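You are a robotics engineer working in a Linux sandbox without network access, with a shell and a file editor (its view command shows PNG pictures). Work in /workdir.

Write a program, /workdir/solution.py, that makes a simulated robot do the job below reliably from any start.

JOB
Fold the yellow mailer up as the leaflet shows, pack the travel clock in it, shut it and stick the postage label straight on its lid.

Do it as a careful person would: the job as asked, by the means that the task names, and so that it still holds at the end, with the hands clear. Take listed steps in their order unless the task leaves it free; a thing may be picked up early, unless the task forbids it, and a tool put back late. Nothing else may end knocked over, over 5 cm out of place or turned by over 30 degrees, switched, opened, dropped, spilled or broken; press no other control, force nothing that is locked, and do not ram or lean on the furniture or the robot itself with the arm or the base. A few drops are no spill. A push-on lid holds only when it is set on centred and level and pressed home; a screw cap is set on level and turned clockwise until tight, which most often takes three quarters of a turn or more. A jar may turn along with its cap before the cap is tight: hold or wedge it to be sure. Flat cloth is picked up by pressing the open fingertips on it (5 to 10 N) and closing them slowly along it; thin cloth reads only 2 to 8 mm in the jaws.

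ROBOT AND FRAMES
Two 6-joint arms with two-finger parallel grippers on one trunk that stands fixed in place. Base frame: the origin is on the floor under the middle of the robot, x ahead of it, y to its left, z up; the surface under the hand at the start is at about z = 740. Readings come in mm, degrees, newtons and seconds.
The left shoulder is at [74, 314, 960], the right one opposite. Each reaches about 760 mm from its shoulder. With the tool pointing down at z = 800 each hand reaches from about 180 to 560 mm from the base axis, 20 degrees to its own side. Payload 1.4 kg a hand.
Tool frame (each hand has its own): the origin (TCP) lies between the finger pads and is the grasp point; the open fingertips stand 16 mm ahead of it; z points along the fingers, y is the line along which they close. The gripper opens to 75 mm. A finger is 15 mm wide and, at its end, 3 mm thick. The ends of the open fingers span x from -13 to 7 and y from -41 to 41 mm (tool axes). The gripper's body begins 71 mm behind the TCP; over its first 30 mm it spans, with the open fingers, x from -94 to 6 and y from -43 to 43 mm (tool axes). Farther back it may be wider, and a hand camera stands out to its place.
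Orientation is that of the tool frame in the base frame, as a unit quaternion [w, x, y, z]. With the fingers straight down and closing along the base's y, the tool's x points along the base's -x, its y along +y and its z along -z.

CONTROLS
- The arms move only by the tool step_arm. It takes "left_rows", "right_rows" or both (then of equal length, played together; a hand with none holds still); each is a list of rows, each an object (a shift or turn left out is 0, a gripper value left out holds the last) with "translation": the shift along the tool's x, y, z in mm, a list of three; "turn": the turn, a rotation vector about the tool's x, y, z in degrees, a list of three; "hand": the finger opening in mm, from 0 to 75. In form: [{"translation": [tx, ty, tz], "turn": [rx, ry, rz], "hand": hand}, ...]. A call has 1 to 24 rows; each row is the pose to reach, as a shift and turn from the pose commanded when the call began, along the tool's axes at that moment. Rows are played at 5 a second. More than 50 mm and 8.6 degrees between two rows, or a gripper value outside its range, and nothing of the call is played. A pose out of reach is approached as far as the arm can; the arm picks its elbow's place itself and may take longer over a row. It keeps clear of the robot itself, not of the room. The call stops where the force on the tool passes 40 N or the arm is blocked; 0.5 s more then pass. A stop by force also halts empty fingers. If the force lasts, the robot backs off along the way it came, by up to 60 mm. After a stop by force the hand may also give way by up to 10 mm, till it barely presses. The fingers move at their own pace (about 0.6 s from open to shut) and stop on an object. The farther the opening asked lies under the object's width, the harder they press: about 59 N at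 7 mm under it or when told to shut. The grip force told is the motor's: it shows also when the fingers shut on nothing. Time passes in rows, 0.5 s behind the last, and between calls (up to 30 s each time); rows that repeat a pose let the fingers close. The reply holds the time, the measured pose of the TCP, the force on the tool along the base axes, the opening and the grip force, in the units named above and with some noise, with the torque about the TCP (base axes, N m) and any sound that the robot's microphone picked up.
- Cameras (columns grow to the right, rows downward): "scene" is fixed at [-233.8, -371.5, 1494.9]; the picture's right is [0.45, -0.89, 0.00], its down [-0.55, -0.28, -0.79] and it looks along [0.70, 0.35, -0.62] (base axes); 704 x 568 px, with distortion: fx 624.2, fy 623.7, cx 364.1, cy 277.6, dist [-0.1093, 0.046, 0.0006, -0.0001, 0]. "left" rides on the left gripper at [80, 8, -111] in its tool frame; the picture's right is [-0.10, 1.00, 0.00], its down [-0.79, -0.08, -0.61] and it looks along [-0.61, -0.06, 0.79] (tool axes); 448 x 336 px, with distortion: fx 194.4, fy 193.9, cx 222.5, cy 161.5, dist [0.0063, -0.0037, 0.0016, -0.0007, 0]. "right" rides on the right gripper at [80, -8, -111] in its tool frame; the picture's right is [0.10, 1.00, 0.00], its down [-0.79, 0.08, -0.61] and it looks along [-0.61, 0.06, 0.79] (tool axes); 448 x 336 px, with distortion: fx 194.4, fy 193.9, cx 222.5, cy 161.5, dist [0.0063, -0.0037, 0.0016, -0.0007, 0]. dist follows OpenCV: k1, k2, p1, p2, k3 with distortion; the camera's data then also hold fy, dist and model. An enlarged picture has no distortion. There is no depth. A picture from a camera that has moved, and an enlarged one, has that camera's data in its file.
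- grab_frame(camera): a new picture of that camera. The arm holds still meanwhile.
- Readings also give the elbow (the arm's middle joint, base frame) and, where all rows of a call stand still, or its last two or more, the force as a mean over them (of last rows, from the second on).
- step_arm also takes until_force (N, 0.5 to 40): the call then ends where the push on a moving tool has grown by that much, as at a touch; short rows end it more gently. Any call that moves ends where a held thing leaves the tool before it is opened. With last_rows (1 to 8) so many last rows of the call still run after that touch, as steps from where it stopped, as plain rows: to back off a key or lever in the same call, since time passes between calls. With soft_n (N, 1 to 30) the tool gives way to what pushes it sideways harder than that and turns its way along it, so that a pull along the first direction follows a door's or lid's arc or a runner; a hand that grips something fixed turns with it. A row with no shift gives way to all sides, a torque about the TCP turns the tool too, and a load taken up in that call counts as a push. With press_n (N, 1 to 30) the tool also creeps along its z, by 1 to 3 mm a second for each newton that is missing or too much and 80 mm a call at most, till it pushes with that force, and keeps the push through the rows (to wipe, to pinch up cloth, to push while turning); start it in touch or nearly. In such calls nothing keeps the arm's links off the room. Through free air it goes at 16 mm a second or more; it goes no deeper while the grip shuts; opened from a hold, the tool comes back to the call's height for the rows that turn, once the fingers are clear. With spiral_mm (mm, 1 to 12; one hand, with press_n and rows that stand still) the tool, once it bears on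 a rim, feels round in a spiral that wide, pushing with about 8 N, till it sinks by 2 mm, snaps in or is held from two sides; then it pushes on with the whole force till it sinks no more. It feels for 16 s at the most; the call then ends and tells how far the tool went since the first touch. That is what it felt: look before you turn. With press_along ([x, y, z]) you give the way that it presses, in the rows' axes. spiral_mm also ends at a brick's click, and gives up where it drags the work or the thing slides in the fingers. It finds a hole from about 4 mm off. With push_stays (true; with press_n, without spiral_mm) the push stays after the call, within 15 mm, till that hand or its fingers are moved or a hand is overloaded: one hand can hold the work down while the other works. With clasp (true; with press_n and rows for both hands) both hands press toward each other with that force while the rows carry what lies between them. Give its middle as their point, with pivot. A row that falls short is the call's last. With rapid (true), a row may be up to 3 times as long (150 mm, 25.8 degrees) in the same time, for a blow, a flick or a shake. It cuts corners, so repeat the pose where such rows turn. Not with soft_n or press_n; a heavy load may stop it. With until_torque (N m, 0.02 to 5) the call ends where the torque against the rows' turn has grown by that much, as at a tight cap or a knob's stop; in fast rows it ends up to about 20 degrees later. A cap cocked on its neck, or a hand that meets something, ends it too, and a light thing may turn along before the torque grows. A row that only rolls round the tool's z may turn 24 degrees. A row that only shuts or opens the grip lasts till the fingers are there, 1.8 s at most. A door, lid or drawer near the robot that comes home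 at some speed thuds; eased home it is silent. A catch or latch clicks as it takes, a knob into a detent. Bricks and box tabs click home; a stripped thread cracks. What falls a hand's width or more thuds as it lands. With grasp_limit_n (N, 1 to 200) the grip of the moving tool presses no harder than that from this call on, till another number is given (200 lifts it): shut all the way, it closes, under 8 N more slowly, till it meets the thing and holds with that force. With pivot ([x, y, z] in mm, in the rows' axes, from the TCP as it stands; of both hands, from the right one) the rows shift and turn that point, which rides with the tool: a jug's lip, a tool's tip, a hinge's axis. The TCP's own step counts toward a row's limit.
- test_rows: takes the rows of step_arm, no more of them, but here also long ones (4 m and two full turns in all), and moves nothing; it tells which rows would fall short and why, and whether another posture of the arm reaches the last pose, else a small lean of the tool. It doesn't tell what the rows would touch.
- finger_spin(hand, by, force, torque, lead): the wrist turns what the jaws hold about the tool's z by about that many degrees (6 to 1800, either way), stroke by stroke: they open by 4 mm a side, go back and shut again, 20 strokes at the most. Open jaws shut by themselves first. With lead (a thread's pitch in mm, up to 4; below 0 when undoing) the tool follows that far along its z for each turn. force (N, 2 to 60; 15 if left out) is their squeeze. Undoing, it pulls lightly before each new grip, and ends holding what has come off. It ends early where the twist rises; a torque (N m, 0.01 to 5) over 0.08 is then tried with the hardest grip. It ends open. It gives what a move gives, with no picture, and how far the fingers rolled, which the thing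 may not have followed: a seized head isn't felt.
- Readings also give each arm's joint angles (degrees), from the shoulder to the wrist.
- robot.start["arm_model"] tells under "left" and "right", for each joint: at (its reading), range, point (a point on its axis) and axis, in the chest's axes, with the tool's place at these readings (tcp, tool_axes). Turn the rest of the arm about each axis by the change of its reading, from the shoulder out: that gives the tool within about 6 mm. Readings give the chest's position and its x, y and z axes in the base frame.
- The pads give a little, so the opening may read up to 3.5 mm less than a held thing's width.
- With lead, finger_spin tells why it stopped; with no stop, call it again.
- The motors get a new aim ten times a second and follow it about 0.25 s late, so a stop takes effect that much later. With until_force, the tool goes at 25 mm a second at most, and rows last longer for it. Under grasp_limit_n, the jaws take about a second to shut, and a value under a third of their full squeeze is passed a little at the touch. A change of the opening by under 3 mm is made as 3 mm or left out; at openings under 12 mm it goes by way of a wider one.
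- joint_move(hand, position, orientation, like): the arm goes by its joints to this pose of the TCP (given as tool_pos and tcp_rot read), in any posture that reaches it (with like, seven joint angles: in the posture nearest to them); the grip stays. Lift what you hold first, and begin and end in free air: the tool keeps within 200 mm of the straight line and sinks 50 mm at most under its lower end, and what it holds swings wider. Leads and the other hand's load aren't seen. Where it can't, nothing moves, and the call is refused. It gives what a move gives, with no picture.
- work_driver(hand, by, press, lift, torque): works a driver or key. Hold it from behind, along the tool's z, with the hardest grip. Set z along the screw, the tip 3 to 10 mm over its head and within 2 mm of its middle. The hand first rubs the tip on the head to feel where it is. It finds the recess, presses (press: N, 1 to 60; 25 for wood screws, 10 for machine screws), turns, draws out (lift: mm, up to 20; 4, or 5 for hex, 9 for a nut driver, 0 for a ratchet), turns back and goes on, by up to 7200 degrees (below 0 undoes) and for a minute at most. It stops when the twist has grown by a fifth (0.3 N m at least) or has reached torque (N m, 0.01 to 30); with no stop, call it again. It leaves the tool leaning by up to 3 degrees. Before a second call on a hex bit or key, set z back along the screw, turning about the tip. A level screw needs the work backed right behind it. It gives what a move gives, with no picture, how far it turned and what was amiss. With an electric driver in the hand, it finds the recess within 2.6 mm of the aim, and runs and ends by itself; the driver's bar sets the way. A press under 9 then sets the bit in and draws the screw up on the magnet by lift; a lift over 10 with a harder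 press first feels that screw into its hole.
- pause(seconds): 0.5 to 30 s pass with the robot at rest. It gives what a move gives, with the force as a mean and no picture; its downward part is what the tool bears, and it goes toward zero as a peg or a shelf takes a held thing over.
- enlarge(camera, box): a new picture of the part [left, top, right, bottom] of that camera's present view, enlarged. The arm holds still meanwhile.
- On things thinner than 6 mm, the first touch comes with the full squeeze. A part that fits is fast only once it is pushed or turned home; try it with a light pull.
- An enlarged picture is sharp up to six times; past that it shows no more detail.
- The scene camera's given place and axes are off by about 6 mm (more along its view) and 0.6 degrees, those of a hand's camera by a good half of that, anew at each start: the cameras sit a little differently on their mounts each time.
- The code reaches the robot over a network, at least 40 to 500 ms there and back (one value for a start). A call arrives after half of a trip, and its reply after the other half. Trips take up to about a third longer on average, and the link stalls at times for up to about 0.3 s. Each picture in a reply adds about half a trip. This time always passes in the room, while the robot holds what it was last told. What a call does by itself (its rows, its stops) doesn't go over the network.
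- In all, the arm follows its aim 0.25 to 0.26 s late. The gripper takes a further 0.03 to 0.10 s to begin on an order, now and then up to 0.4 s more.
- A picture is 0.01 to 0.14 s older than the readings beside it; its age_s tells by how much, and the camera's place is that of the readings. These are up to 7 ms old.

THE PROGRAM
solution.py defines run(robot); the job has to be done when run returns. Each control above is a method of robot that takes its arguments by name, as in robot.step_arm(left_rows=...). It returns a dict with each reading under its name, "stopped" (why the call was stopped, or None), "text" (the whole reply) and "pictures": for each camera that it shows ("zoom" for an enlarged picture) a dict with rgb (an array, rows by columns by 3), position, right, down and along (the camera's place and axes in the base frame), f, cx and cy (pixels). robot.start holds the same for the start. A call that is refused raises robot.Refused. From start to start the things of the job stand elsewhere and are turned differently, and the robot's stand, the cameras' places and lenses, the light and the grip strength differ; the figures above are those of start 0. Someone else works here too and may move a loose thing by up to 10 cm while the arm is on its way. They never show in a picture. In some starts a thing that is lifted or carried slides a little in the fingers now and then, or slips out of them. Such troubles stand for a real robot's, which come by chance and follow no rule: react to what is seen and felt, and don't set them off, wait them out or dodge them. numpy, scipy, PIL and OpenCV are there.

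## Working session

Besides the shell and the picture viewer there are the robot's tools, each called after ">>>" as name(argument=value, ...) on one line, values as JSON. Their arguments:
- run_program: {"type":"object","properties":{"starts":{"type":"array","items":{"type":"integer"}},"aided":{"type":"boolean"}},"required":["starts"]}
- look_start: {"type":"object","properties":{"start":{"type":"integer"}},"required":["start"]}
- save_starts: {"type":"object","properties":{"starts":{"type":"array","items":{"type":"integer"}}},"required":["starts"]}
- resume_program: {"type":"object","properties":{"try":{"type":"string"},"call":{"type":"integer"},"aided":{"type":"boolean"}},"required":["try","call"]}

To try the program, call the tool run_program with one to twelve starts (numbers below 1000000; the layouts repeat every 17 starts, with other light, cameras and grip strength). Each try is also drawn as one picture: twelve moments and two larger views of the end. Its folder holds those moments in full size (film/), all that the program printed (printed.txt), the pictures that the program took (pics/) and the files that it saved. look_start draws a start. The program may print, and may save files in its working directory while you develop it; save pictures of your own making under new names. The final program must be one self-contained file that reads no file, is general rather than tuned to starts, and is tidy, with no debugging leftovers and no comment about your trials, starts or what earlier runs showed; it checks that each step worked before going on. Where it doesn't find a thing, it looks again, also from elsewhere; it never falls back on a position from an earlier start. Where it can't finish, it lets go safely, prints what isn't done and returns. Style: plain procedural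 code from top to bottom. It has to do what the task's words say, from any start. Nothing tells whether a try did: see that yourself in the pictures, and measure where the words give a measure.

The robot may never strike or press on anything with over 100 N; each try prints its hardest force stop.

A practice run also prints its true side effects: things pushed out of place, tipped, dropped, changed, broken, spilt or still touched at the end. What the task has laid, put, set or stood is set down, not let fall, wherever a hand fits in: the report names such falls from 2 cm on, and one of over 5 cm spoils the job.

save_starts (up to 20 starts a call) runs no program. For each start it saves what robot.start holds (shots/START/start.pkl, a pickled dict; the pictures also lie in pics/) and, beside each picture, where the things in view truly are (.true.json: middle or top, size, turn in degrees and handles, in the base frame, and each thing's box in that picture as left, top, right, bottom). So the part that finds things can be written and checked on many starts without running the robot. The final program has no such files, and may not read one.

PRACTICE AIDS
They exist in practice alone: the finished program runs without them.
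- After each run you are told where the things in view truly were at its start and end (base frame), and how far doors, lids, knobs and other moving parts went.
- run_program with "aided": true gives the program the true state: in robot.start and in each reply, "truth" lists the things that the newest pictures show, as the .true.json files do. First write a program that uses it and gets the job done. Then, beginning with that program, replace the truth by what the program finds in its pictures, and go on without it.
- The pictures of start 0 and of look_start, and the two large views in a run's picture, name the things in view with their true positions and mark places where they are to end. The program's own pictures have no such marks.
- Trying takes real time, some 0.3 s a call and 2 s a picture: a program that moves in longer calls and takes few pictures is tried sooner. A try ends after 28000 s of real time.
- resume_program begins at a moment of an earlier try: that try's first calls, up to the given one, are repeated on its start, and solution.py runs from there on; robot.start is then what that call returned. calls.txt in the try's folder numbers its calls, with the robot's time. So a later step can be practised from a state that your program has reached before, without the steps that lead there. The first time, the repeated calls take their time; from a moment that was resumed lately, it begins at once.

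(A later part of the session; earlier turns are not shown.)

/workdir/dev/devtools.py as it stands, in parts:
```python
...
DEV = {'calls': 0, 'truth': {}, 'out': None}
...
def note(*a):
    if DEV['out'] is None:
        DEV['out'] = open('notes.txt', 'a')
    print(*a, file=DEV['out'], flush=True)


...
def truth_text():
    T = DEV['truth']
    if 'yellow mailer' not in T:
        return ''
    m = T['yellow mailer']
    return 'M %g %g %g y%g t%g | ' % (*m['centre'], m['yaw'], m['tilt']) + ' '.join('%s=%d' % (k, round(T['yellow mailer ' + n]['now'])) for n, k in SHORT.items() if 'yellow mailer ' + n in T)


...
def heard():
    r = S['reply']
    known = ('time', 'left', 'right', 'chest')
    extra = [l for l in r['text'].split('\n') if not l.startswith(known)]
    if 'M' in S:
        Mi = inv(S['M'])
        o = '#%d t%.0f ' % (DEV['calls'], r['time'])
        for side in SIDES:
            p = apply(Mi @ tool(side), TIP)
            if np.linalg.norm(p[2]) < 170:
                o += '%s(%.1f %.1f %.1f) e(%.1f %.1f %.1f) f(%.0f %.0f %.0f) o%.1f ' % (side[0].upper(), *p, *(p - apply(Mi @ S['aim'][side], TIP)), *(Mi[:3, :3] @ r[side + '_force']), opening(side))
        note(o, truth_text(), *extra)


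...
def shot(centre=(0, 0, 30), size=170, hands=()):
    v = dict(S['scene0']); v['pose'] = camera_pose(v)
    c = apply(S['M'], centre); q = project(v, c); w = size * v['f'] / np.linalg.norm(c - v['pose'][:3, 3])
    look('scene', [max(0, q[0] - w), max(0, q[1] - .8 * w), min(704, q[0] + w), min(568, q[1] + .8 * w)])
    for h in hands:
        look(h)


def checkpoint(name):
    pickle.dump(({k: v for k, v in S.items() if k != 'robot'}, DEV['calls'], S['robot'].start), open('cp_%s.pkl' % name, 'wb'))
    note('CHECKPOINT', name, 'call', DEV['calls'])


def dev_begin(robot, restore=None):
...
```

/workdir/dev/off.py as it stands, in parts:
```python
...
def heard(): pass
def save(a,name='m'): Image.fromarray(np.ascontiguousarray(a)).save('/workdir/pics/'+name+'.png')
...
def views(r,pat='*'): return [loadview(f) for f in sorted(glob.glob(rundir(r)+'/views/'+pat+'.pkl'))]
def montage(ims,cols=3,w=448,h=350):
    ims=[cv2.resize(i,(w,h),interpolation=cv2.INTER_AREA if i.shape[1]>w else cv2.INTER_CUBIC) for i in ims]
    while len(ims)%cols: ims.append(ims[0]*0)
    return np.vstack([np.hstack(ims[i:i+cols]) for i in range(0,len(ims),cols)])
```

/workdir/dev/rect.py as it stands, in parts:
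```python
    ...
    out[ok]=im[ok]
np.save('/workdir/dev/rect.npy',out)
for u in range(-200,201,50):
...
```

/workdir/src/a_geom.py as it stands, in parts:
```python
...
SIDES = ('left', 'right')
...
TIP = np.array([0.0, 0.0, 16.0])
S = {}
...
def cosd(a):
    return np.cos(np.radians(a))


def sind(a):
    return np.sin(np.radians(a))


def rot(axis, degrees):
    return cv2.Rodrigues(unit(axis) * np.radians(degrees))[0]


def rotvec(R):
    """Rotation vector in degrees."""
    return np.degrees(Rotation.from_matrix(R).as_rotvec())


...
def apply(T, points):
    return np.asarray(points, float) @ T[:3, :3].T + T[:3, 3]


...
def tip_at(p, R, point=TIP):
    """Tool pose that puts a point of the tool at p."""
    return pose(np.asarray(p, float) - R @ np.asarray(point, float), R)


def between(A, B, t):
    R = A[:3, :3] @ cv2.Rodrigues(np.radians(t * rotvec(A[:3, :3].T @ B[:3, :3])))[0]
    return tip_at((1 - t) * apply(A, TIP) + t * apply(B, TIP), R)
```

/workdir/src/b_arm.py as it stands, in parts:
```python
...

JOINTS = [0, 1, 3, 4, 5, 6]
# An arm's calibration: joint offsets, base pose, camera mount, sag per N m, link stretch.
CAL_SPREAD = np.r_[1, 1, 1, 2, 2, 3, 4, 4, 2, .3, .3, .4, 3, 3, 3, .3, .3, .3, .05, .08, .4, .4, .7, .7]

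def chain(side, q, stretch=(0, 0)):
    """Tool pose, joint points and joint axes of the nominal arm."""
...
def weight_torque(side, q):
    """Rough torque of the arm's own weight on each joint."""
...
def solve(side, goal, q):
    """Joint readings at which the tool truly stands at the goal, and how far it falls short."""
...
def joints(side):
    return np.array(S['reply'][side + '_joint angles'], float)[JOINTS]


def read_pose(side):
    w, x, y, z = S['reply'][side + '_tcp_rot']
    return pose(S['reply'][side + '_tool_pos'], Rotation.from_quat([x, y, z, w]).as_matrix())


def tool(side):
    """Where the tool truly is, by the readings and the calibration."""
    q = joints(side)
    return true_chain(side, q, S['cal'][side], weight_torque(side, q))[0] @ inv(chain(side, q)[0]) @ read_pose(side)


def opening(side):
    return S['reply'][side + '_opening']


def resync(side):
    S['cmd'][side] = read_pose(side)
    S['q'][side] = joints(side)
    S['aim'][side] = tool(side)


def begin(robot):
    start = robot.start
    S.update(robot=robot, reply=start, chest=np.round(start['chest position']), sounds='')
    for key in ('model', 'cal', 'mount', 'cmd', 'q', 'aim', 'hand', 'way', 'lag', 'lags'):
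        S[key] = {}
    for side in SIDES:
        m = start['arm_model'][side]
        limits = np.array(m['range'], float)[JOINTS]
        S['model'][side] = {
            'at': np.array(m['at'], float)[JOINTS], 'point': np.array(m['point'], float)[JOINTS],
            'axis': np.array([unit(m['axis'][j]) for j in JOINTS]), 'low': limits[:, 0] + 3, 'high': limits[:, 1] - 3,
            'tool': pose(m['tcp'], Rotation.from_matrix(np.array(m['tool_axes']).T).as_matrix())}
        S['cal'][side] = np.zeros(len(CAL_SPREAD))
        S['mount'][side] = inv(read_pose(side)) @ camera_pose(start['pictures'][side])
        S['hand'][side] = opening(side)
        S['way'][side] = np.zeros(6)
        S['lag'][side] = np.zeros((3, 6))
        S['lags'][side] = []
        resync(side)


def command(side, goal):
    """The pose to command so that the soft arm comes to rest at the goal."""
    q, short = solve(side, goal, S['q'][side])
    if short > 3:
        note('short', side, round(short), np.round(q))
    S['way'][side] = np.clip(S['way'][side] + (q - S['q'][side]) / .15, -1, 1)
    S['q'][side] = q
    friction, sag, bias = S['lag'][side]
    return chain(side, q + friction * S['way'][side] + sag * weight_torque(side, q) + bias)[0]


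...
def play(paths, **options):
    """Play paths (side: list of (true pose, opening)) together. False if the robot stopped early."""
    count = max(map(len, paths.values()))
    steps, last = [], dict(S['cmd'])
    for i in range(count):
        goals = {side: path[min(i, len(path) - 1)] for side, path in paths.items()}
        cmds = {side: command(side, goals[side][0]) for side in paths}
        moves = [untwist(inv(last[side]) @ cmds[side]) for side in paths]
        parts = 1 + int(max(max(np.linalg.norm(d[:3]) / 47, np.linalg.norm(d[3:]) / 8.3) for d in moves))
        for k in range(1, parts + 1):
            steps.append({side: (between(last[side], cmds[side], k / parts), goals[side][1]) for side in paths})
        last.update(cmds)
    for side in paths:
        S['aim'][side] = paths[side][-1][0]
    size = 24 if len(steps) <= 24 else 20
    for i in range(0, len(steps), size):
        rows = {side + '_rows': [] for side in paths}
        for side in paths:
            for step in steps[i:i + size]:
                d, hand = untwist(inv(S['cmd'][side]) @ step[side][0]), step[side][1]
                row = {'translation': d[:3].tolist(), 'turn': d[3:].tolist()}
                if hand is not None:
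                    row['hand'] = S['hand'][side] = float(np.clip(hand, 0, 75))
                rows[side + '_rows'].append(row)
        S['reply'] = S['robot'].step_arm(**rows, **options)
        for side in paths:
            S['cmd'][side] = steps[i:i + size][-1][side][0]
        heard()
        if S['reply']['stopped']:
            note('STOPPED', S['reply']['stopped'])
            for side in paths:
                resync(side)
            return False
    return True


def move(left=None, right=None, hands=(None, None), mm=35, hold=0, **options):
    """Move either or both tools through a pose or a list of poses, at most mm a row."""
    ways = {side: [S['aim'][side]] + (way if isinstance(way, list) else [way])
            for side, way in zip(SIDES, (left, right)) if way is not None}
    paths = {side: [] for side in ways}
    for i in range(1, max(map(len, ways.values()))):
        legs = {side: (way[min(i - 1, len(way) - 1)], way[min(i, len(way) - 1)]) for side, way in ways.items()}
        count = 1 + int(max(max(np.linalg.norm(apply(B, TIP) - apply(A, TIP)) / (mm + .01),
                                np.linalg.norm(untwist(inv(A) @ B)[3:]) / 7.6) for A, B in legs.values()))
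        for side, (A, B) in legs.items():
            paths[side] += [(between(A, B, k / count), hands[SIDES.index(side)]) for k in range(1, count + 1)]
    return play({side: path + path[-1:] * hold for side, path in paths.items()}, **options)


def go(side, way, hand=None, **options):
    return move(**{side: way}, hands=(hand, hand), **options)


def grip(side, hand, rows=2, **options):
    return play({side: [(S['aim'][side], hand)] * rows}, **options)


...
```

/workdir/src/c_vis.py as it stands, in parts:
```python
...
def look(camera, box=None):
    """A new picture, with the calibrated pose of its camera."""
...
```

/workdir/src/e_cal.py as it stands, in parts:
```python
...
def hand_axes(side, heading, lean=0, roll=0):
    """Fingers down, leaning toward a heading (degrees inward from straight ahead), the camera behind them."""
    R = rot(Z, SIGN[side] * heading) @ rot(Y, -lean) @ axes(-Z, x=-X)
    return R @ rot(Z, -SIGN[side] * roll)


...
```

```bash
cd /workdir; sed -i 's/^CAL_SPREAD = .*/CAL_SPREAD = np.r_[1, 1.5, 1.5, 2, 2, 3, 8, 5, 4, .4, .5, .4, 3, 3, 3, .3, .4, .3, .1, .15, .8, .4, .7, .7]/' src/b_arm.py
cat > dev/x.py <<'EOF'
def at(side,p,heading=90,lean=0,roll=0,point=TIP):
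    return S['M']@tip_at(p,rot(Z,90)@hand_axes(side,heading,lean,roll),point)
def run(robot):
    dev_begin(robot,('005_start16','cal'))
    C=[5.8,0,16]
    L=lambda p: at('left',p,90,40,0,C)
    R=lambda p: at('right',p,90,15,0,C)
    move([L([-50,0,100]),L([-50,0,15])],[R([45,-110,100]),R([45,-110,15])],hands=(0,0))
    for z in (5,2,0,-2,-4):
        move(L([-50,0,z+3]),R([45,-110,z]),mm=3)
    move(L([-50,0,-5]),R([45,-110,-1]),mm=3)
    shot(hands=SIDES)
    for v in (-104,-101,-98,-96):
        go('right',R([45,v,-1]),mm=3)
    for a in (10,20,35,50,70,90):
        go('right',R([45,-51.5-2-43*cosd(a),-1+43*sind(a)]),mm=5)
        if a in (20,90): shot(hands=SIDES)
    go('right',R([45,-100,30]),mm=10)
    grip('right',0,10)
    for a in (90,110,130,150):
        go('right',R([45,-51.5-4*sind(a)-36*cosd(a),1.5-4*cosd(a)+36*sind(a)]),mm=8)
    shot(hands=SIDES)
    go('right',[R([45,-50,45]),R([45,-100,40])],mm=10)
    grip('right',0,10)
    S['reply']=S['robot'].pause(seconds=10); heard()
    shot(hands=SIDES)
    checkpoint('a')
EOF
cat > show <<'EOF'
#!/usr/bin/env python3
import sys; sys.path.insert(0,'/workdir/dev')
from off import *
a=sys.argv[1:]+[None]*5
V=views(a[0],'*'+(a[1] or '').replace('all',''))
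if a[2]: 
    lo,hi=map(int,a[2].split('-')); V=[v for v in V if lo<=v['n']<=hi]
cols=int(a[3] or 3); w=int(a[4] or 448)
ims=[]
for v in V:
    im=cv2.resize(v['rgb'],(w,w*3//4),interpolation=cv2.INTER_AREA if v['rgb'].shape[1]>w else cv2.INTER_CUBIC)
    if v['name']!='scene': im=im[::-1,::-1].copy()
    cv2.putText(im,'%d %s'%(v['n'],v['name']),(3,14),0,.5,(255,0,0),1); ims.append(im)
save(montage(ims,cols,w,w*3//4))
EOF
cat > nt <<'EOF'
#!/bin/bash
cd /workdir; d=$(ls -d runs/* | tail -1); [ -n "$1" ] && d=$(ls -d runs/$(printf %03d $1)_start${2:-*} | head -1); echo $d; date; cat $d/notes.txt | cut -c1-200; tail -5 $d/printed.txt
EOF
chmod +x show nt
python3 - <<'EOF'
import re
s=open('/workdir/dev/devtools.py').read()
s=s.replace("if 'yellow mailer ' + n in T)","if 'yellow mailer ' + n in T and abs(T['yellow mailer ' + n]['now']) > .6)")
open('/workdir/dev/devtools.py','w').write(s)
EOF
./mk
```

```text
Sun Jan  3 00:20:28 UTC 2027
```

>>> resume_program(try="005_start16", call=43, aided=true)

```text
start 16: the program ran to its end; ended at 108 s after 41 calls; force stops 0; side effects: lp mailer is still touched; picture: runs/006_start16/film.png
truly, at the start (base frame, mm): yellow mailer middle [342.0, 1.0, 741.0], turned -77.0 degrees; travel clock middle [382.0, 288.0, 752.0], turned -53.0 degrees; yellow mailer inside top [346.0, 2.0, 743.0], turned -77.0 degrees; postage label middle [431.0, -357.0, 815.0], turned -65.0 degrees; yellow mailer right front ear middle [295.0, -120.0, 741.0], turned to -0.0 degrees (shut 90.0, open 0.0); yellow mailer right outer wall middle [368.0, -108.0, 741.0], turned to -0.0 degrees (shut 90.0, open 0.0); yellow mailer right wall top middle [374.0, -135.0, 741.0], turned to 0.0 degrees (shut 90.0, open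 0.0); yellow mailer right inner wall middle [380.0, -161.0, 741.0], turned to 0.0 degrees (shut 90.0, open 0.0); yellow mailer front wall middle [269.0, -16.0, 741.0], turned to 0.0 degrees (shut 90.0, open 0.0); yellow mailer right back ear middle [439.0, -86.0, 741.0], turned to 0.0 degrees (shut 90.0, open 0.0); yellow mailer back wall middle [416.0, 19.0, 741.0], turned to -0.0 degrees (shut 90.0, open 0.0); yellow mailer right lid wing middle [510.0, -55.0, 741.0], turned to 0.0 degrees (shut 90.0, open 0.0); yellow mailer left front ear middle [245.0, 88.0, 741.0], turned to -0.0 degrees (shut 90.0, open 0.0); yellow mailer left outer wall middle [316.0, 111.0, 741.0], turned to -0.0 degrees (shut 90.0, open 0.0); yellow mailer lid middle [488.0, 36.0, 741.0], turned to -0.0 degrees (shut 90.0, open 0.0); label feeder middle [469.0, -340.0, 777.0], turned -65.0 degrees
truly, at the end (base frame, mm): yellow mailer middle [346.0, -3.0, 741.0], turned -77.0 degrees; yellow mailer inside top [350.0, -2.0, 743.0], turned -77.0 degrees; postage label middle [431.0, -357.0, 815.0], turned -65.0 degrees; yellow mailer left outer wall middle [320.0, 106.0, 742.0], turned to 0.0 degrees (shut 90.0, open 0.0); yellow mailer front wall middle [273.0, -21.0, 742.0], turned to 0.0 degrees (shut 90.0, open 0.0); yellow mailer left wall top middle [314.0, 133.0, 742.0], turned to -0.0 degrees (shut 90.0, open 0.0); yellow mailer left back ear middle [393.0, 118.0, 742.0], turned to 0.0 degrees (shut 90.0, open 0.0); yellow mailer back wall middle [419.0, 14.0, 741.0], turned to 0.0 degrees (shut 90.0, open 0.0); yellow mailer left front ear middle [249.0, 84.0, 742.0], turned to 0.0 degrees (shut 90.0, open 0.0); yellow mailer right front ear middle [298.0, -124.0, 742.0], turned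 to 0.0 degrees (shut 90.0, open 0.0); yellow mailer left inner wall middle [307.0, 159.0, 742.0], turned to -0.0 degrees (shut 90.0, open 0.0); yellow mailer right outer wall middle [372.0, -113.0, 742.0], turned to 0.0 degrees (shut 90.0, open 0.0); yellow mailer left lid wing middle [471.0, 123.0, 742.0], turned to 0.0 degrees (shut 90.0, open 0.0); yellow mailer lid middle [491.0, 31.0, 741.0], turned to -0.0 degrees (shut 90.0, open 0.0); yellow mailer right wall top middle [378.0, -139.0, 742.0], turned to 0.0 degrees (shut 90.0, open 0.0); yellow mailer right back ear middle [443.0, -90.0, 742.0], turned to 0.0 degrees (shut 90.0, open 0.0)
truly, parts that move: yellow mailer right front ear turns from 90 (shut) to 0 (open) degrees: -0 at the start, -0 to -0 on the way, 0 at the end; yellow mailer right outer wall turns from 90 (shut) to 0 (open) degrees: -0 at the start, -0 to -0 on the way, 0 at the end; yellow mailer right wall top turns from 90 (shut) to 0 (open) degrees: 0 at the start, 0 to 0 on the way, 0 at the end; yellow mailer right inner wall turns from 90 (shut) to 0 (open) degrees: 0 at the start, 0 to 0 on the way, 0 at the end; yellow mailer front wall turns from 90 (shut) to 0 (open) degrees: 0 at the start, 0 to 0 on the way, 0 at the end; yellow mailer right back ear turns from 90 (shut) to 0 (open) degrees: 0 at the start, 0 to 0 on the way, 0 at the end; yellow mailer back wall turns from 90 (shut) to 0 (open) degrees: -0 at the start, -0 to -0 on the way, 0 at the end; yellow mailer right lid wing turns from 90 (shut) to 0 (open) degrees: 0 at the start, 0 to 0 on the way, 0 at the end
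```

```bash
cd /workdir; ./nt; ./show
```

```text
runs/006_start16
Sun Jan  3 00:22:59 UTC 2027
#44 t64 L(-45.9 -0.6 18.9) e(-0.4 -0.6 0.1) f(0 0 1) o0.0 R(38.3 -109.1 34.4) e(-1.1 0.9 17.9) f(0 1 -0) o0.0  M 342 1 741 y-77 t0 | 
#45 t65 L(-46.0 -0.9 10.3) e(-0.4 -0.9 -1.4) f(0 -0 0) o0.0 R(39.0 -110.6 23.7) e(-0.4 -0.6 17.2) f(-0 0 0) o0.0  M 342 1 741 y-77 t0 | 
#46 t66 L(-45.5 -1.3 8.5) e(0.1 -1.3 -0.2) f(-0 -0 0) o0.0 R(39.2 -111.1 20.5) e(-0.2 -1.1 17.0) f(0 -1 -0) o0.0  M 342 1 742 y-77 t0 | 
#47 t67 L(-44.8 -0.7 8.2) e(0.7 -0.7 1.5) f(-0 -1 1) o0.0 R(38.5 -111.0 18.2) e(-0.9 -1.0 16.7) f(0 0 0) o0.0  M 342 1 741 y-77 t0 | 
#48 t68 L(-44.3 -0.4 8.1) e(1.3 -0.4 3.4) f(-0 -0 1) o0.0 R(39.2 -110.9 16.4) e(-0.2 -0.9 16.9) f(0 1 1) o0.0  M 343 0 741 y-77 t0 | 
#49 t68 L(-42.4 -0.3 8.0) e(3.1 -0.3 5.2) f(-3 -0 7) o0.0 R(39.2 -110.7 14.2) e(-0.1 -0.7 16.7) f(0 -0 1) o0.0  M 344 -1 741 y-77 t0 | 
#50 t70 L(-39.9 1.5 7.8) e(5.7 1.5 9.1) f(-2 -0 4) o0.0 R(39.2 -111.7 16.7) e(-0.2 -1.7 16.2) f(0 -1 -0) o0.0  M 346 -3 741 y-77 t0 | 
#54 t71 L(-39.8 1.4 7.8) e(5.7 1.4 9.1) f(-3 -1 6) o0.0 R(38.5 -103.7 18.3) e(-0.9 0.3 17.8) f(0 -1 -0) o0.0  M 346 -3 741 y-77 t0 | 
#55 t72 L(-39.8 1.4 7.8) e(5.7 1.4 9.1) f(-2 -1 5) o0.0 R(39.2 -100.6 18.1) e(-0.2 0.4 17.6) f(0 -0 0) o0.0  M 346 -3 741 y-77 t0 | 
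#56 t73 L(-39.8 1.4 7.8) e(5.7 1.4 9.1) f(-2 -0 5) o0.0 R(38.8 -98.1 17.7) e(-0.6 -0.1 17.2) f(1 -0 -0) o0.0  M 346 -3 741 y-77 t0 | 
#57 t74 L(-39.8 1.4 7.8) e(5.7 1.4 9.1) f(-2 -1 7) o0.0 R(38.8 -95.7 17.6) e(-0.6 0.3 17.1) f(0 -1 1) o0.0  M 346 -3 741 y-77 t0 | 
#58 t75 L(-39.7 1.4 7.8) e(5.8 1.4 9.1) f(-2 0 5) o0.0 R(39.0 -94.2 26.5) e(-0.4 1.6 18.5) f(-0 0 -0) o0.0  M 346 -3 741 y-77 t0 | 
#59 t76 L(-39.7 1.4 7.8) e(5.8 1.4 9.1) f(-2 -1 5) o0.0 R(38.8 -92.8 33.8) e(-0.6 1.1 18.6) f(-0 0 -1) o0.0  M 346 -3 741 y-77 t0 | 
#63 t78 L(-39.7 1.4 7.8) e(5.8 1.4 9.1) f(-2 -1 5) o0.0 R(38.6 -87.8 43.5) e(-0.8 1.0 18.4) f(-1 -0 -0) o0.0  M 346 -3 741 y-77 t0 | 
#64 t79 L(-39.7 1.4 7.8) e(5.8 1.4 9.1) f(-1 -1 5) o0.0 R(39.2 -80.7 52.0) e(-0.1 0.4 18.5) f(1 -1 -1) o0.0  M 346 -3 741 y-77 t0 | 
#65 t80 L(-39.7 1.4 7.8) e(5.8 1.4 9.1) f(-2 -1 5) o0.0 R(39.0 -68.6 58.9) e(-0.4 -0.3 18.0) f(1 -1 1) o0.0  M 346 -3 741 y-77 t0 | 
#66 t81 L(-39.7 1.4 7.8) e(5.8 1.4 9.1) f(-2 -0 5) o0.0 R(39.4 -52.6 61.0) e(0.0 0.9 17.5) f(0 -2 0) o0.0  M 346 -3 741 y-77 t0 | 
#70 t83 L(-39.7 1.4 7.8) e(5.8 1.4 9.1) f(-2 -0 5) o0.0 R(39.5 -99.0 49.7) e(0.1 1.0 18.2) f(-1 0 0) o0.0  M 346 -3 741 y-77 t0 | 
#71 t86 L(-39.7 1.4 7.8) e(5.8 1.4 9.1) f(-2 -2 6) o0.0 R(39.4 -99.3 49.5) e(0.0 0.7 18.0) f(-0 1 0) o0.0  M 346 -3 741 y-77 t0 | 
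#72 t88 L(-39.7 1.4 7.8) e(5.8 1.4 9.1) f(-2 -0 5) o0.0 R(39.1 -55.6 56.8) e(-0.3 -0.1 17.8) f(1 -1 0) o0.0  M 346 -3 741 y-77 t0 | 
#73 t89 L(-39.7 1.5 7.8) e(5.9 1.5 9.1) f(-1 -1 5) o0.0 R(39.0 -42.8 55.8) e(-0.4 0.2 17.6) f(1 -1 -0) o0.0  M 346 -3 741 y-77 t0 | 
#74 t90 L(-39.7 1.5 7.7) e(5.9 1.5 9.0) f(-1 -0 4) o0.0 R(40.3 -35.4 55.3) e(0.9 -4.0 22.2) f(3 -4 4) o0.0  M 346 -3 741 y-77 t0 | 
#75 t91 L(-39.9 1.8 7.7) e(5.6 1.8 9.0) f(-3 1 3) o0.0 R(38.2 -28.8 53.6) e(-1.2 -6.5 29.1) f(4 -6 6) o0.0  M 346 -3 741 y-77 t0 | 
#79 t94 L(-39.8 1.8 7.7) e(5.8 1.8 9.0) f(-2 -1 8) o0.0 R(39.5 -99.2 59.6) e(0.1 0.8 18.1) f(-0 1 0) o0.0  M 346 -3 741 y-77 t0 | 
#80 t97 L(-39.8 1.8 7.7) e(5.8 1.8 9.0) f(-2 -1 7) o0.0 R(39.1 -99.5 59.5) e(-0.3 0.5 18.0) f(0 1 -0) o0.0  M 346 -3 741 y-77 t0 | 
#81 t107 L(-39.7 1.8 7.7) e(5.9 1.8 9.0) f(-3 -0 7) o0.0 R(39.1 -99.5 59.5) e(-0.3 0.5 18.0) f(1 1 -0) o0.0  M 346 -3 741 y-77 t0 | 
CHECKPOINT a call 84
```

View /workdir/pics/m.png

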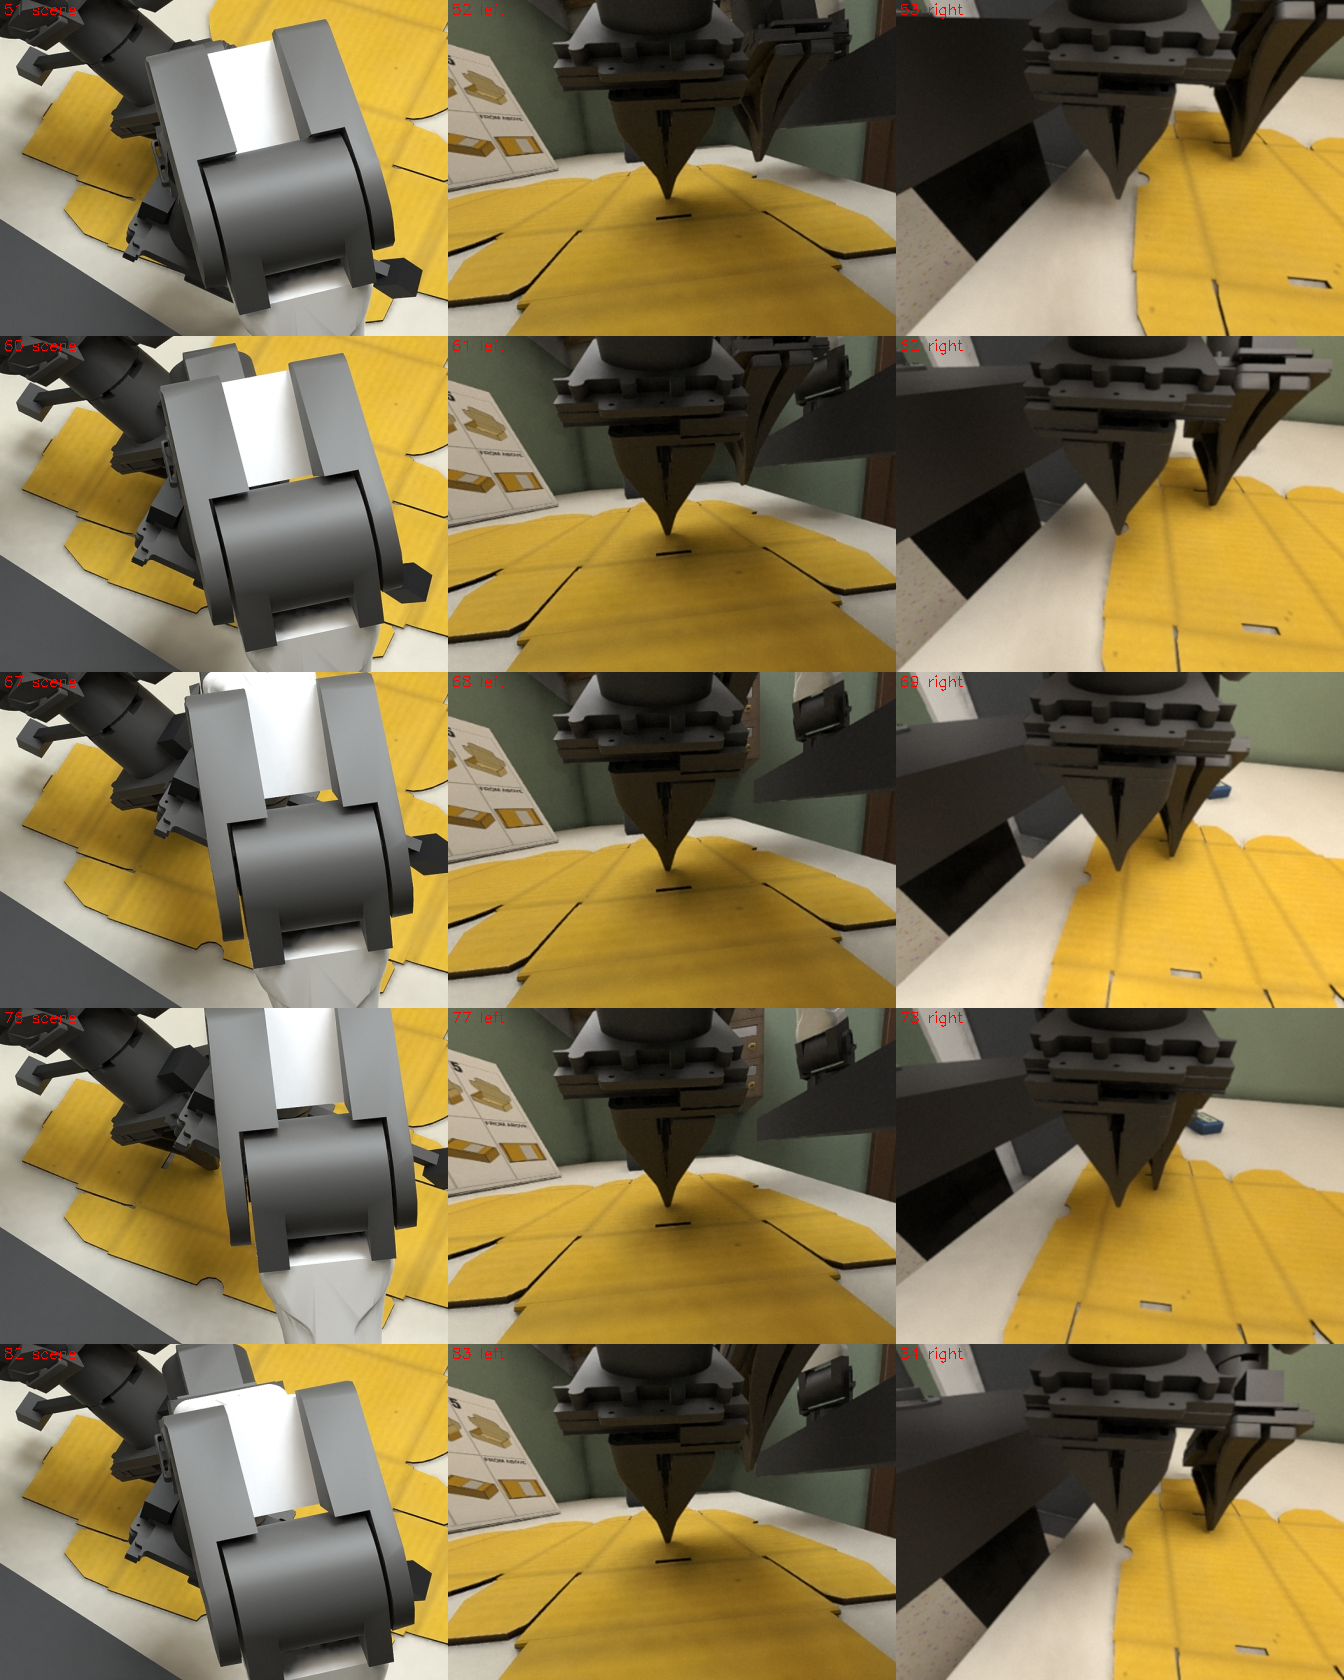

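```bash
cd /workdir; python3 - <<'EOF'
s=open('/workdir/dev/devtools.py').read()
s=s.replace("known = ('time', 'left', 'right', 'chest')","known = ('time', 'left_', 'right_', 'chest', 'left joints allow', 'right joints allow')")
open('/workdir/dev/devtools.py','w').write(s)
EOF
cat > dev/x.py <<'EOF'
def at(side,p,heading=90,lean=0,roll=0,point=TIP):
    return S['M']@tip_at(p,rot(Z,90)@hand_axes(side,heading,lean,roll),point)
def kp(side):
    q = joints(side)
    T, p, a = chain(side, q)
    now, cmd = read_pose(side), S['cmd'][side]
    jac = np.c_[np.radians(np.cross(a, now[:3, 3] - p)), a].T
    behind = np.linalg.solve(jac, np.r_[cmd[:3, 3] - now[:3, 3], rotvec(cmd[:3, :3] @ now[:3, :3].T)])
    tau=np.cross(a, now[:3, 3] - p)@S['reply'][side+'_force']/1000+a@S['reply'][side+'_wrist_torque']
    note('behind',behind,'tau',tau,'kp',np.round(-tau/np.radians(behind)))
def run(robot):
    dev_begin(robot,('005_start16','cal'))
    C=[5.8,0,16]
    L=lambda p: at('left',p,90,40,0,C)
    R=lambda p: at('right',p,90,15,0,C)
    move([L([-50,0,100]),L([-50,0,15])],[R([45,-110,100]),R([45,-110,15])],hands=(0,0))
    note(S['q'],joints('right'))
    resync('right')
    go('right',R([120,-120,5]),mm=10)
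    for p in ([120,-120,-10],[120,-120,-20],[120,-130,-20],[110,-120,-20],[135,-120,-20],[120,-120,20]):
        go('right',R(p),mm=5,hold=2); kp('right')
EOF
./mk
```

```text
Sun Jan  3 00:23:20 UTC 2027
```

>>> resume_program(try="005_start16", call=43, aided=true)

```text
start 16: the program ran to its end; ended at 77 s after 8 calls; force stops 0; side effects: none; picture: runs/007_start16/film.png
truly, at the start (base frame, mm): yellow mailer middle [342.0, 1.0, 741.0], turned -77.0 degrees; travel clock middle [382.0, 288.0, 752.0], turned -53.0 degrees; yellow mailer inside top [346.0, 2.0, 743.0], turned -77.0 degrees; postage label middle [431.0, -357.0, 815.0], turned -65.0 degrees; yellow mailer right front ear middle [295.0, -120.0, 741.0], turned to -0.0 degrees (shut 90.0, open 0.0); yellow mailer right outer wall middle [368.0, -108.0, 741.0], turned to -0.0 degrees (shut 90.0, open 0.0); yellow mailer right wall top middle [374.0, -135.0, 741.0], turned to 0.0 degrees (shut 90.0, open 0.0); yellow mailer right inner wall middle [380.0, -161.0, 741.0], turned to 0.0 degrees (shut 90.0, open 0.0); yellow mailer front wall middle [269.0, -16.0, 741.0], turned to 0.0 degrees (shut 90.0, open 0.0); yellow mailer right back ear middle [439.0, -86.0, 741.0], turned to 0.0 degrees (shut 90.0, open 0.0); yellow mailer back wall middle [416.0, 19.0, 741.0], turned to -0.0 degrees (shut 90.0, open 0.0); yellow mailer right lid wing middle [510.0, -55.0, 741.0], turned to 0.0 degrees (shut 90.0, open 0.0); yellow mailer left front ear middle [245.0, 88.0, 741.0], turned to -0.0 degrees (shut 90.0, open 0.0); yellow mailer left outer wall middle [316.0, 111.0, 741.0], turned to -0.0 degrees (shut 90.0, open 0.0); yellow mailer lid middle [488.0, 36.0,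 741.0], turned to -0.0 degrees (shut 90.0, open 0.0); label feeder middle [469.0, -340.0, 777.0], turned -65.0 degrees
truly, at the end (base frame, mm): yellow mailer middle [342.0, 1.0, 741.0], turned -77.0 degrees; travel clock middle [382.0, 288.0, 752.0], turned -53.0 degrees; yellow mailer inside top [346.0, 2.0, 743.0], turned -77.0 degrees; postage label middle [431.0, -357.0, 815.0], turned -65.0 degrees; yellow mailer right front ear middle [295.0, -120.0, 741.0], turned to -0.0 degrees (shut 90.0, open 0.0); yellow mailer left outer wall middle [316.0, 111.0, 741.0], turned to -0.0 degrees (shut 90.0, open 0.0); yellow mailer left wall top middle [310.0, 137.0, 741.0], turned to -0.0 degrees (shut 90.0, open 0.0); yellow mailer left back ear middle [390.0, 123.0, 741.0], turned to 0.0 degrees (shut 90.0, open 0.0); yellow mailer back wall middle [416.0, 19.0, 741.0], turned to -0.0 degrees (shut 90.0, open 0.0); yellow mailer left front ear middle [245.0, 88.0, 741.0], turned to -0.0 degrees (shut 90.0, open 0.0); yellow mailer front wall middle [269.0, -16.0, 741.0], turned to 0.0 degrees (shut 90.0, open 0.0); yellow mailer left inner wall middle [304.0, 163.0, 741.0], turned to 0.0 degrees (shut 90.0, open 0.0); yellow mailer right outer wall middle [368.0, -108.0, 741.0], turned to -0.0 degrees (shut 90.0, open 0.0); yellow mailer right wall top middle [374.0, -135.0, 741.0], turned to 0.0 degrees (shut 90.0, open 0.0); yellow mailer right inner wall middle [380.0, -161.0, 741.0], turned to 0.0 degrees (shut 90.0, open 0.0); yellow mailer left lid wing middle [467.0, 128.0, 741.0], turned to 0.0 degrees (shut 90.0, open 0.0)
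truly, parts that move: yellow mailer right front ear turns from 90 (shut) to 0 (open) degrees: -0 at the start, -0 to -0 on the way, -0 at the end; yellow mailer right outer wall turns from 90 (shut) to 0 (open) degrees: -0 at the start, -0 to -0 on the way, -0 at the end; yellow mailer right wall top turns from 90 (shut) to 0 (open) degrees: 0 at the start, 0 to 0 on the way, 0 at the end; yellow mailer right inner wall turns from 90 (shut) to 0 (open) degrees: 0 at the start, 0 to 0 on the way, 0 at the end; yellow mailer front wall turns from 90 (shut) to 0 (open) degrees: 0 at the start, 0 to 0 on the way, 0 at the end; yellow mailer right back ear turns from 90 (shut) to 0 (open) degrees: 0 at the start, 0 to 0 on the way, 0 at the end; yellow mailer back wall turns from 90 (shut) to 0 (open) degrees: -0 at the start, -0 to -0 on the way, -0 at the end; yellow mailer right lid wing turns from 90 (shut) to 0 (open) degrees: 0 at the start, 0 to 0 on the way, 0 at the end
```

```bash
cd /workdir; ./nt
```

```text
runs/007_start16
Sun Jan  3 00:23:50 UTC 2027
#44 t64 L(-45.9 -0.6 18.9) e(-0.4 -0.6 0.1) f(0 0 1) o0.0 R(38.3 -109.1 34.4) e(-1.1 0.9 17.9) f(0 1 -0) o0.0  M 342 1 741 y-77 t0 |  right hand out of reach, approached as far as the arm can: row 12 
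{'left': array([ 37.31,  22.57, 138.87, -18.5 ,  66.97, -30.77]), 'right': array([ 52.55,  22.58, 129.5 ,  17.73,  77.93, -52.76])} [ 52.7  19.6 128.1  22.   78.1 -52.5]
#45 t66 L(-45.9 -0.6 19.0) e(-0.4 -0.6 0.2) f(1 0 0) o0.0 R(114.5 -122.9 4.3) e(0.1 -2.9 -2.2) f(-1 1 -0) o0.0  M 342 1 741 y-77 t0 | 
#46 t68 L(-45.9 -0.6 19.0) e(-0.4 -0.6 0.2) f(0 0 0) o0.0 R(114.6 -121.9 2.2) e(0.2 -1.9 10.7) f(2 -4 25) o0.0  M 342 1 741 y-77 t0 | 
behind [-0.07  3.07  0.52 -3.38  0.1   0.26] tau [ 0.08 -4.72 -1.51  0.96 -0.06  0.19] kp [ 66.  88. 168.  16.  34. -42.]
#47 t69 L(-45.9 -0.6 19.0) e(-0.4 -0.6 0.2) f(1 -0 0) o0.0 R(115.2 -123.8 -0.6) e(0.8 -3.8 17.9) f(3 -6 36) o0.0  M 342 1 741 y-77 t0 | 
behind [-0.18  4.6   1.09 -6.14  0.04 -0.01] tau [ 0.09 -6.75 -2.07  1.42  0.01  0.21] kp [ 28.  84. 109.  13. -15. 995.]
#48 t71 L(-45.9 -0.6 19.0) e(-0.4 -0.6 0.2) f(0 1 1) o0.0 R(113.6 -123.4 0.9) e(-0.8 6.6 19.4) f(3 -4 33) o0.0  M 342 1 741 y-77 t0 | 
behind [ 0.32  3.46  2.35 -5.91 -0.61  0.2 ] tau [-0.18 -6.54 -2.8   0.76  0.22  0.13] kp [ 32. 108.  68.   7.  21. -37.]
#49 t72 L(-45.9 -0.6 19.0) e(-0.4 -0.6 0.2) f(-0 -0 2) o0.0 R(113.4 -123.9 -0.4) e(9.0 -3.9 18.1) f(4 -4 32) o0.0  M 342 1 741 y-77 t0 | 
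behind [ 0.23  3.99  1.37 -7.6  -1.6   0.03] tau [-0.37 -6.32 -2.07  1.34  0.49  0.19] kp [  90.   91.   87.   10.   18. -354.]
#50 t74 L(-45.9 -0.6 19.0) e(-0.4 -0.6 0.2) f(1 0 0) o0.0 R(116.0 -121.1 2.1) e(-13.4 -1.1 20.6) f(-0 -3 31) o0.0  M 342 1 741 y-77 t0 | 
behind [-0.68  3.44  2.43 -5.69  2.83 -1.5 ] tau [ 0.37 -6.4  -3.06  0.56 -0.5   0.23] kp [ 31. 107.  72.   6.  10.   9.]
#51 t77 L(-45.9 -0.6 19.0) e(-0.4 -0.6 0.2) f(1 0 0) o0.0 R(114.6 -122.0 19.3) e(0.2 -2.0 -2.2) f(1 1 0) o0.0  M 342 1 741 y-77 t0 | 
behind [ 0.1  -1.05 -0.18 -0.04  0.51  0.74] tau [-0.3   0.01  0.    0.01  0.19 -0.03] kp [166.   1.   1.  14. -22.   2.]
```

```bash
cd /workdir; python3 - <<'EOF'
s=open('/workdir/src/b_arm.py').read()
s=s.replace("JOINTS = [0, 1, 3, 4, 5, 6]\n","JOINTS = [0, 1, 3, 4, 5, 6]\nSTIFFNESS = np.array([80, 80, 80, 10, 10, 10.])\n")
s=s.replace("'way', 'lag', 'lags')","'way', 'lag', 'lags', 'push')")
s=s.replace("""    S['aim'][side] = tool(side)


def begin""","""    S['aim'][side] = tool(side)
    S['push'][side] = np.zeros(3)


def begin""")
s=s.replace("def command(side, goal):","def command(side, goal, push):").replace("comes to rest at the goal.","comes to rest at the goal, its fingertips pushing with that force.")
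s=s.replace("""    return chain(side, q + friction * S['way'][side] + sag * weight_torque(side, q) + bias)[0]""","""    T, p, a = chain(side, q)
    strain = np.degrees(np.cross(a, apply(T, TIP) - p) @ push / 1000 / STIFFNESS)
    return chain(side, q + friction * S['way'][side] + sag * weight_torque(side, q) + bias + strain)[0]""")
s=s.replace("(true pose, opening))","(true pose, opening, push))").replace("command(side, goals[side][0])","command(side, goals[side][0], goals[side][2])")
s=s.replace("S['aim'][side] = paths[side][-1][0]","S['aim'][side], _, S['push'][side] = paths[side][-1]")
s=s.replace("""        if S['reply']['stopped']:
""","""        if S['reply']['stopped'] or 'out of reach' in S['reply']['text']:
""")
s=s.replace("def move(left=None, right=None, hands=(None, None), mm=35, hold=0, **options):","def move(left=None, right=None, hands=(None, None), pushes=(None, None), mm=35, hold=0, **options):")
s=s.replace("""            paths[side] += [(between(A, B, k / count), hands[SIDES.index(side)]) for k in range(1, count + 1)]""","""            hand, push = hands[SIDES.index(side)], pushes[SIDES.index(side)]
            push = np.zeros(3) if push is None else S['M'][:3, :3] @ push
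            paths[side] += [(between(A, B, k / count), hand, push) for k in range(1, count + 1)]""")
s=s.replace("""def go(side, way, hand=None, **options):
    return move(**{side: way}, hands=(hand, hand), **options)""","""def go(side, way, hand=None, push=None, **options):
    return move(**{side: way}, hands=(hand, hand), pushes=(push, push), **options)""")
s=s.replace("[(S['aim'][side], hand)]","[(S['aim'][side], hand, S['push'][side])]")
s=s.replace("""        S['reply'] = S['robot'].step_arm(**rows, **options)
""","""        if S.get('test'):
            note(S['robot'].test_rows(**rows)['text'])
        S['reply'] = S['robot'].step_arm(**rows, **options)
""")
open('/workdir/src/b_arm.py','w').write(s)
s=open('/workdir/dev/devtools.py').read()
s=s.replace("if np.linalg.norm(p[2]) < 170:","moved = np.linalg.norm(p - DEV.get(side, 0)) > .6 or np.abs(S['cmd'][side] - DEV.get(side + 'c', 0)).max() > .01 or abs(opening(side) - DEV.get(side + 'o', 0)) > .5\n            if moved:\n                DEV[side] = p; DEV[side + 'c'] = S['cmd'][side]; DEV[side + 'o'] = opening(side)")
open('/workdir/dev/devtools.py','w').write(s)
EOF
cat > dev/x.py <<'EOF'
def at(side,p,heading=90,lean=0,roll=0,point=TIP):
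    return S['M']@tip_at(p,rot(Z,90)@hand_axes(side,heading,lean,roll),point)
def run(robot):
    dev_begin(robot,('005_start16','cal'))
    S['push']={s:np.zeros(3) for s in SIDES}
    C=[5.8,0,16]
    L=lambda p: at('left',p,90,40,0,C)
    R=lambda p: at('right',p,90,20,0,C)
    S['test']=1
    move([L([-60,0,100]),L([-60,0,8])],[R([70,-110,100]),R([70,-110,10])],hands=(0,0))
    S['test']=0
    move(L([-60,0,4]),R([70,-110,1]),pushes=(-8*Z,-1*Z),mm=3)
    for v in (-104,-101):
        go('right',R([70,v,1]),push=-.5*Z,mm=3)
    go('right',R([70,-101,1]),push=2*Y-.5*Z,mm=3)
    look('right')
    for a in (10,20,35,50,70,90):
        go('right',R([70,-51.5-2-47*cosd(a),1+46*sind(a)]),push=2*np.array([0,cosd(a),-sind(a)]),mm=5)
        if a in (20,90): look('right')
    go('right',R([70,-100,30]),mm=10)
    grip('right',0,10)
    for a in (90,110,130,150):
        go('right',R([70,-51.5-4*sind(a)-36*cosd(a),1.5-4*cosd(a)+36*sind(a)]),mm=8)
    look('right')
    go('right',[R([70,-50,45]),R([70,-100,40])],mm=10)
    grip('right',0,10)
    S['reply']=S['robot'].pause(seconds=10); heard()
    look('right');look('left')
    checkpoint('a')
EOF
./mk
```

```text
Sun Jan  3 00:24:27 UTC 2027
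```

>>> resume_program(try="005_start16", call=43, aided=true)

```text
start 16: the program ran to its end; ended at 101 s after 27 calls; force stops 0; side effects: lp mailer is still touched; picture: runs/008_start16/film.png
truly, at the start (base frame, mm): yellow mailer middle [342.0, 1.0, 741.0], turned -77.0 degrees; travel clock middle [382.0, 288.0, 752.0], turned -53.0 degrees; yellow mailer inside top [346.0, 2.0, 743.0], turned -77.0 degrees; postage label middle [431.0, -357.0, 815.0], turned -65.0 degrees; yellow mailer right front ear middle [295.0, -120.0, 741.0], turned to -0.0 degrees (shut 90.0, open 0.0); yellow mailer right outer wall middle [368.0, -108.0, 741.0], turned to -0.0 degrees (shut 90.0, open 0.0); yellow mailer right wall top middle [374.0, -135.0, 741.0], turned to 0.0 degrees (shut 90.0, open 0.0); yellow mailer right inner wall middle [380.0, -161.0, 741.0], turned to 0.0 degrees (shut 90.0, open 0.0); yellow mailer front wall middle [269.0, -16.0, 741.0], turned to 0.0 degrees (shut 90.0, open 0.0); yellow mailer right back ear middle [439.0, -86.0, 741.0], turned to 0.0 degrees (shut 90.0, open 0.0); yellow mailer back wall middle [416.0, 19.0, 741.0], turned to -0.0 degrees (shut 90.0, open 0.0); yellow mailer right lid wing middle [510.0, -55.0, 741.0], turned to 0.0 degrees (shut 90.0, open 0.0); yellow mailer left front ear middle [245.0, 88.0, 741.0], turned to -0.0 degrees (shut 90.0, open 0.0); yellow mailer left outer wall middle [316.0, 111.0, 741.0], turned to -0.0 degrees (shut 90.0, open 0.0); yellow mailer lid middle [488.0, 36.0, 741.0], turned to -0.0 degrees (shut 90.0, open 0.0); label feeder middle [469.0, -340.0, 777.0], turned -65.0 degrees
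truly, at the end (base frame, mm): yellow mailer middle [343.0, 1.0, 741.0], turned -76.0 degrees; travel clock middle [382.0, 288.0, 752.0], turned -53.0 degrees; yellow mailer inside top [347.0, 2.0, 743.0], turned -76.0 degrees; postage label middle [431.0, -357.0, 815.0], turned -65.0 degrees; yellow mailer left outer wall middle [316.0, 111.0, 742.0], turned to 0.0 degrees (shut 90.0, open 0.0); yellow mailer right front ear middle [296.0, -120.0, 742.0], turned to -0.0 degrees (shut 90.0, open 0.0); yellow mailer left wall top middle [309.0, 137.0, 742.0], turned to -0.0 degrees (shut 90.0, open 0.0); yellow mailer left front ear middle [245.0, 88.0, 742.0], turned to 0.0 degrees (shut 90.0, open 0.0); yellow mailer left back ear middle [389.0, 123.0, 742.0], turned to 0.0 degrees (shut 90.0, open 0.0); yellow mailer front wall middle [270.0, -17.0, 742.0], turned to 0.0 degrees (shut 90.0, open 0.0); yellow mailer left inner wall middle [303.0, 163.0, 742.0], turned to -0.0 degrees (shut 90.0, open 0.0); yellow mailer back wall middle [416.0, 19.0, 741.0], turned to 0.0 degrees (shut 90.0, open 0.0); yellow mailer right outer wall middle [370.0, -108.0, 741.0], turned to -0.0 degrees (shut 90.0, open 0.0); yellow mailer right wall top middle [376.0, -134.0, 741.0], turned to -0.0 degrees (shut 90.0, open 0.0); yellow mailer right inner wall middle [383.0, -160.0, 741.0], turned to 0.0 degrees (shut 90.0, open 0.0); yellow mailer left lid wing middle [467.0, 129.0, 741.0], turned to 0.0 degrees (shut 90.0, open 0.0)
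truly, parts that move: yellow mailer right front ear turns from 90 (shut) to 0 (open) degrees: -0 at the start, -0 to -0 on the way, -0 at the end; yellow mailer right outer wall turns from 90 (shut) to 0 (open) degrees: -0 at the start, -0 to -0 on the way, -0 at the end; yellow mailer right wall top turns from 90 (shut) to 0 (open) degrees: 0 at the start, 0 to 0 on the way, -0 at the end; yellow mailer right inner wall turns from 90 (shut) to 0 (open) degrees: 0 at the start, 0 to 0 on the way, 0 at the end; yellow mailer front wall turns from 90 (shut) to 0 (open) degrees: 0 at the start, 0 to 0 on the way, 0 at the end; yellow mailer right back ear turns from 90 (shut) to 0 (open) degrees: 0 at the start, 0 to 0 on the way, 0 at the end; yellow mailer back wall turns from 90 (shut) to 0 (open) degrees: -0 at the start, -0 to -0 on the way, 0 at the end; yellow mailer right lid wing turns from 90 (shut) to 0 (open) degrees: 0 at the start, 0 to 0 on the way, 0 at the end
```

```bash
cd /workdir; ./nt; ./show
```

```text
runs/008_start16
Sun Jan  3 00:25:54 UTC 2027
every row is in reach
#45 t64 L(-55.9 -0.8 12.0) e(-0.4 -0.8 0.3) f(-0 0 1) o0.0 R(64.2 -111.2 11.6) e(-0.4 -1.2 -0.3) f(1 0 0) o0.0  M 342 1 741 y-77 t0 | 
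#46 t65 L(-60.5 -5.4 6.2) e(-4.9 -5.4 -1.5) f(-1 -0 11) o0.0 R(65.4 -113.2 4.0) e(0.9 -3.2 1.0) f(1 -1 5) o0.0  M 342 1 741 y-77 t0 | 
#47 t66 R(66.0 -112.4 3.9) e(1.5 -8.4 0.9) f(-0 -2 4) o0.0  M 342 1 741 y-77 t0 | 
#48 t67 R(66.2 -112.2 3.9) e(1.6 -11.2 0.9) f(0 -3 5) o0.0  M 342 1 741 y-77 t0 | 
#49 t68 R(66.7 -111.1 3.9) e(2.2 -10.1 1.0) f(1 -4 4) o0.0  M 342 1 741 y-77 t0 | 
#51 t69 R(59.8 -88.1 14.5) e(-4.8 11.7 3.5) f(0 0 -0) o0.0  M 343 1 741 y-76 t0 | 
#52 t70 R(58.9 -83.6 22.6) e(-5.6 14.1 3.9) f(-1 0 -1) o0.0  M 343 1 741 y-76 t0 | 
#54 t71 R(60.6 -80.6 31.6) e(-4.0 11.4 2.2) f(0 -1 -1) o0.0  M 343 1 741 y-76 t0 | 
#55 t72 R(63.2 -74.6 39.8) e(-1.3 9.2 1.6) f(-0 -2 0) o0.0  M 343 1 741 y-76 t0 | 
#56 t74 R(66.4 -67.6 43.5) e(1.9 2.0 -2.7) f(0 -2 -0) o0.0  M 343 1 741 y-76 t0 | 
#57 t76 R(67.5 -57.4 44.3) e(3.0 -3.9 -4.7) f(1 -1 -0) o0.0  M 343 1 741 y-76 t0 | 
#59 t77 R(64.8 -99.0 32.6) e(0.3 1.0 0.6) f(-0 1 -0) o0.0  M 343 1 741 y-76 t0 | 
#60 t80  M 343 1 741 y-76 t0 | 
#61 t82 R(64.8 -55.1 39.5) e(0.2 0.4 0.0) f(-1 0 0) o0.0  M 343 1 741 y-76 t0 | 
#62 t83 R(64.6 -42.6 38.2) e(0.0 0.4 -0.5) f(-0 -2 1) o0.0  M 343 1 741 y-76 t0 | 
#63 t84 R(64.5 -30.9 33.0) e(-0.1 0.5 -0.6) f(0 -1 -1) o0.0  M 343 1 741 y-76 t0 | 
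#64 t85 R(63.4 -21.8 25.2) e(-1.2 0.5 0.2) f(0 -1 0) o0.0  M 343 1 741 y-76 t0 | 
#66 t88 R(65.0 -99.2 42.4) e(0.4 0.8 0.4) f(-0 1 -0) o0.0  M 343 1 741 y-76 t0 | 
#67 t90  M 343 1 741 y-76 t0 | 
#68 t101  M 343 1 741 y-76 t0 | 
CHECKPOINT a call 70
```

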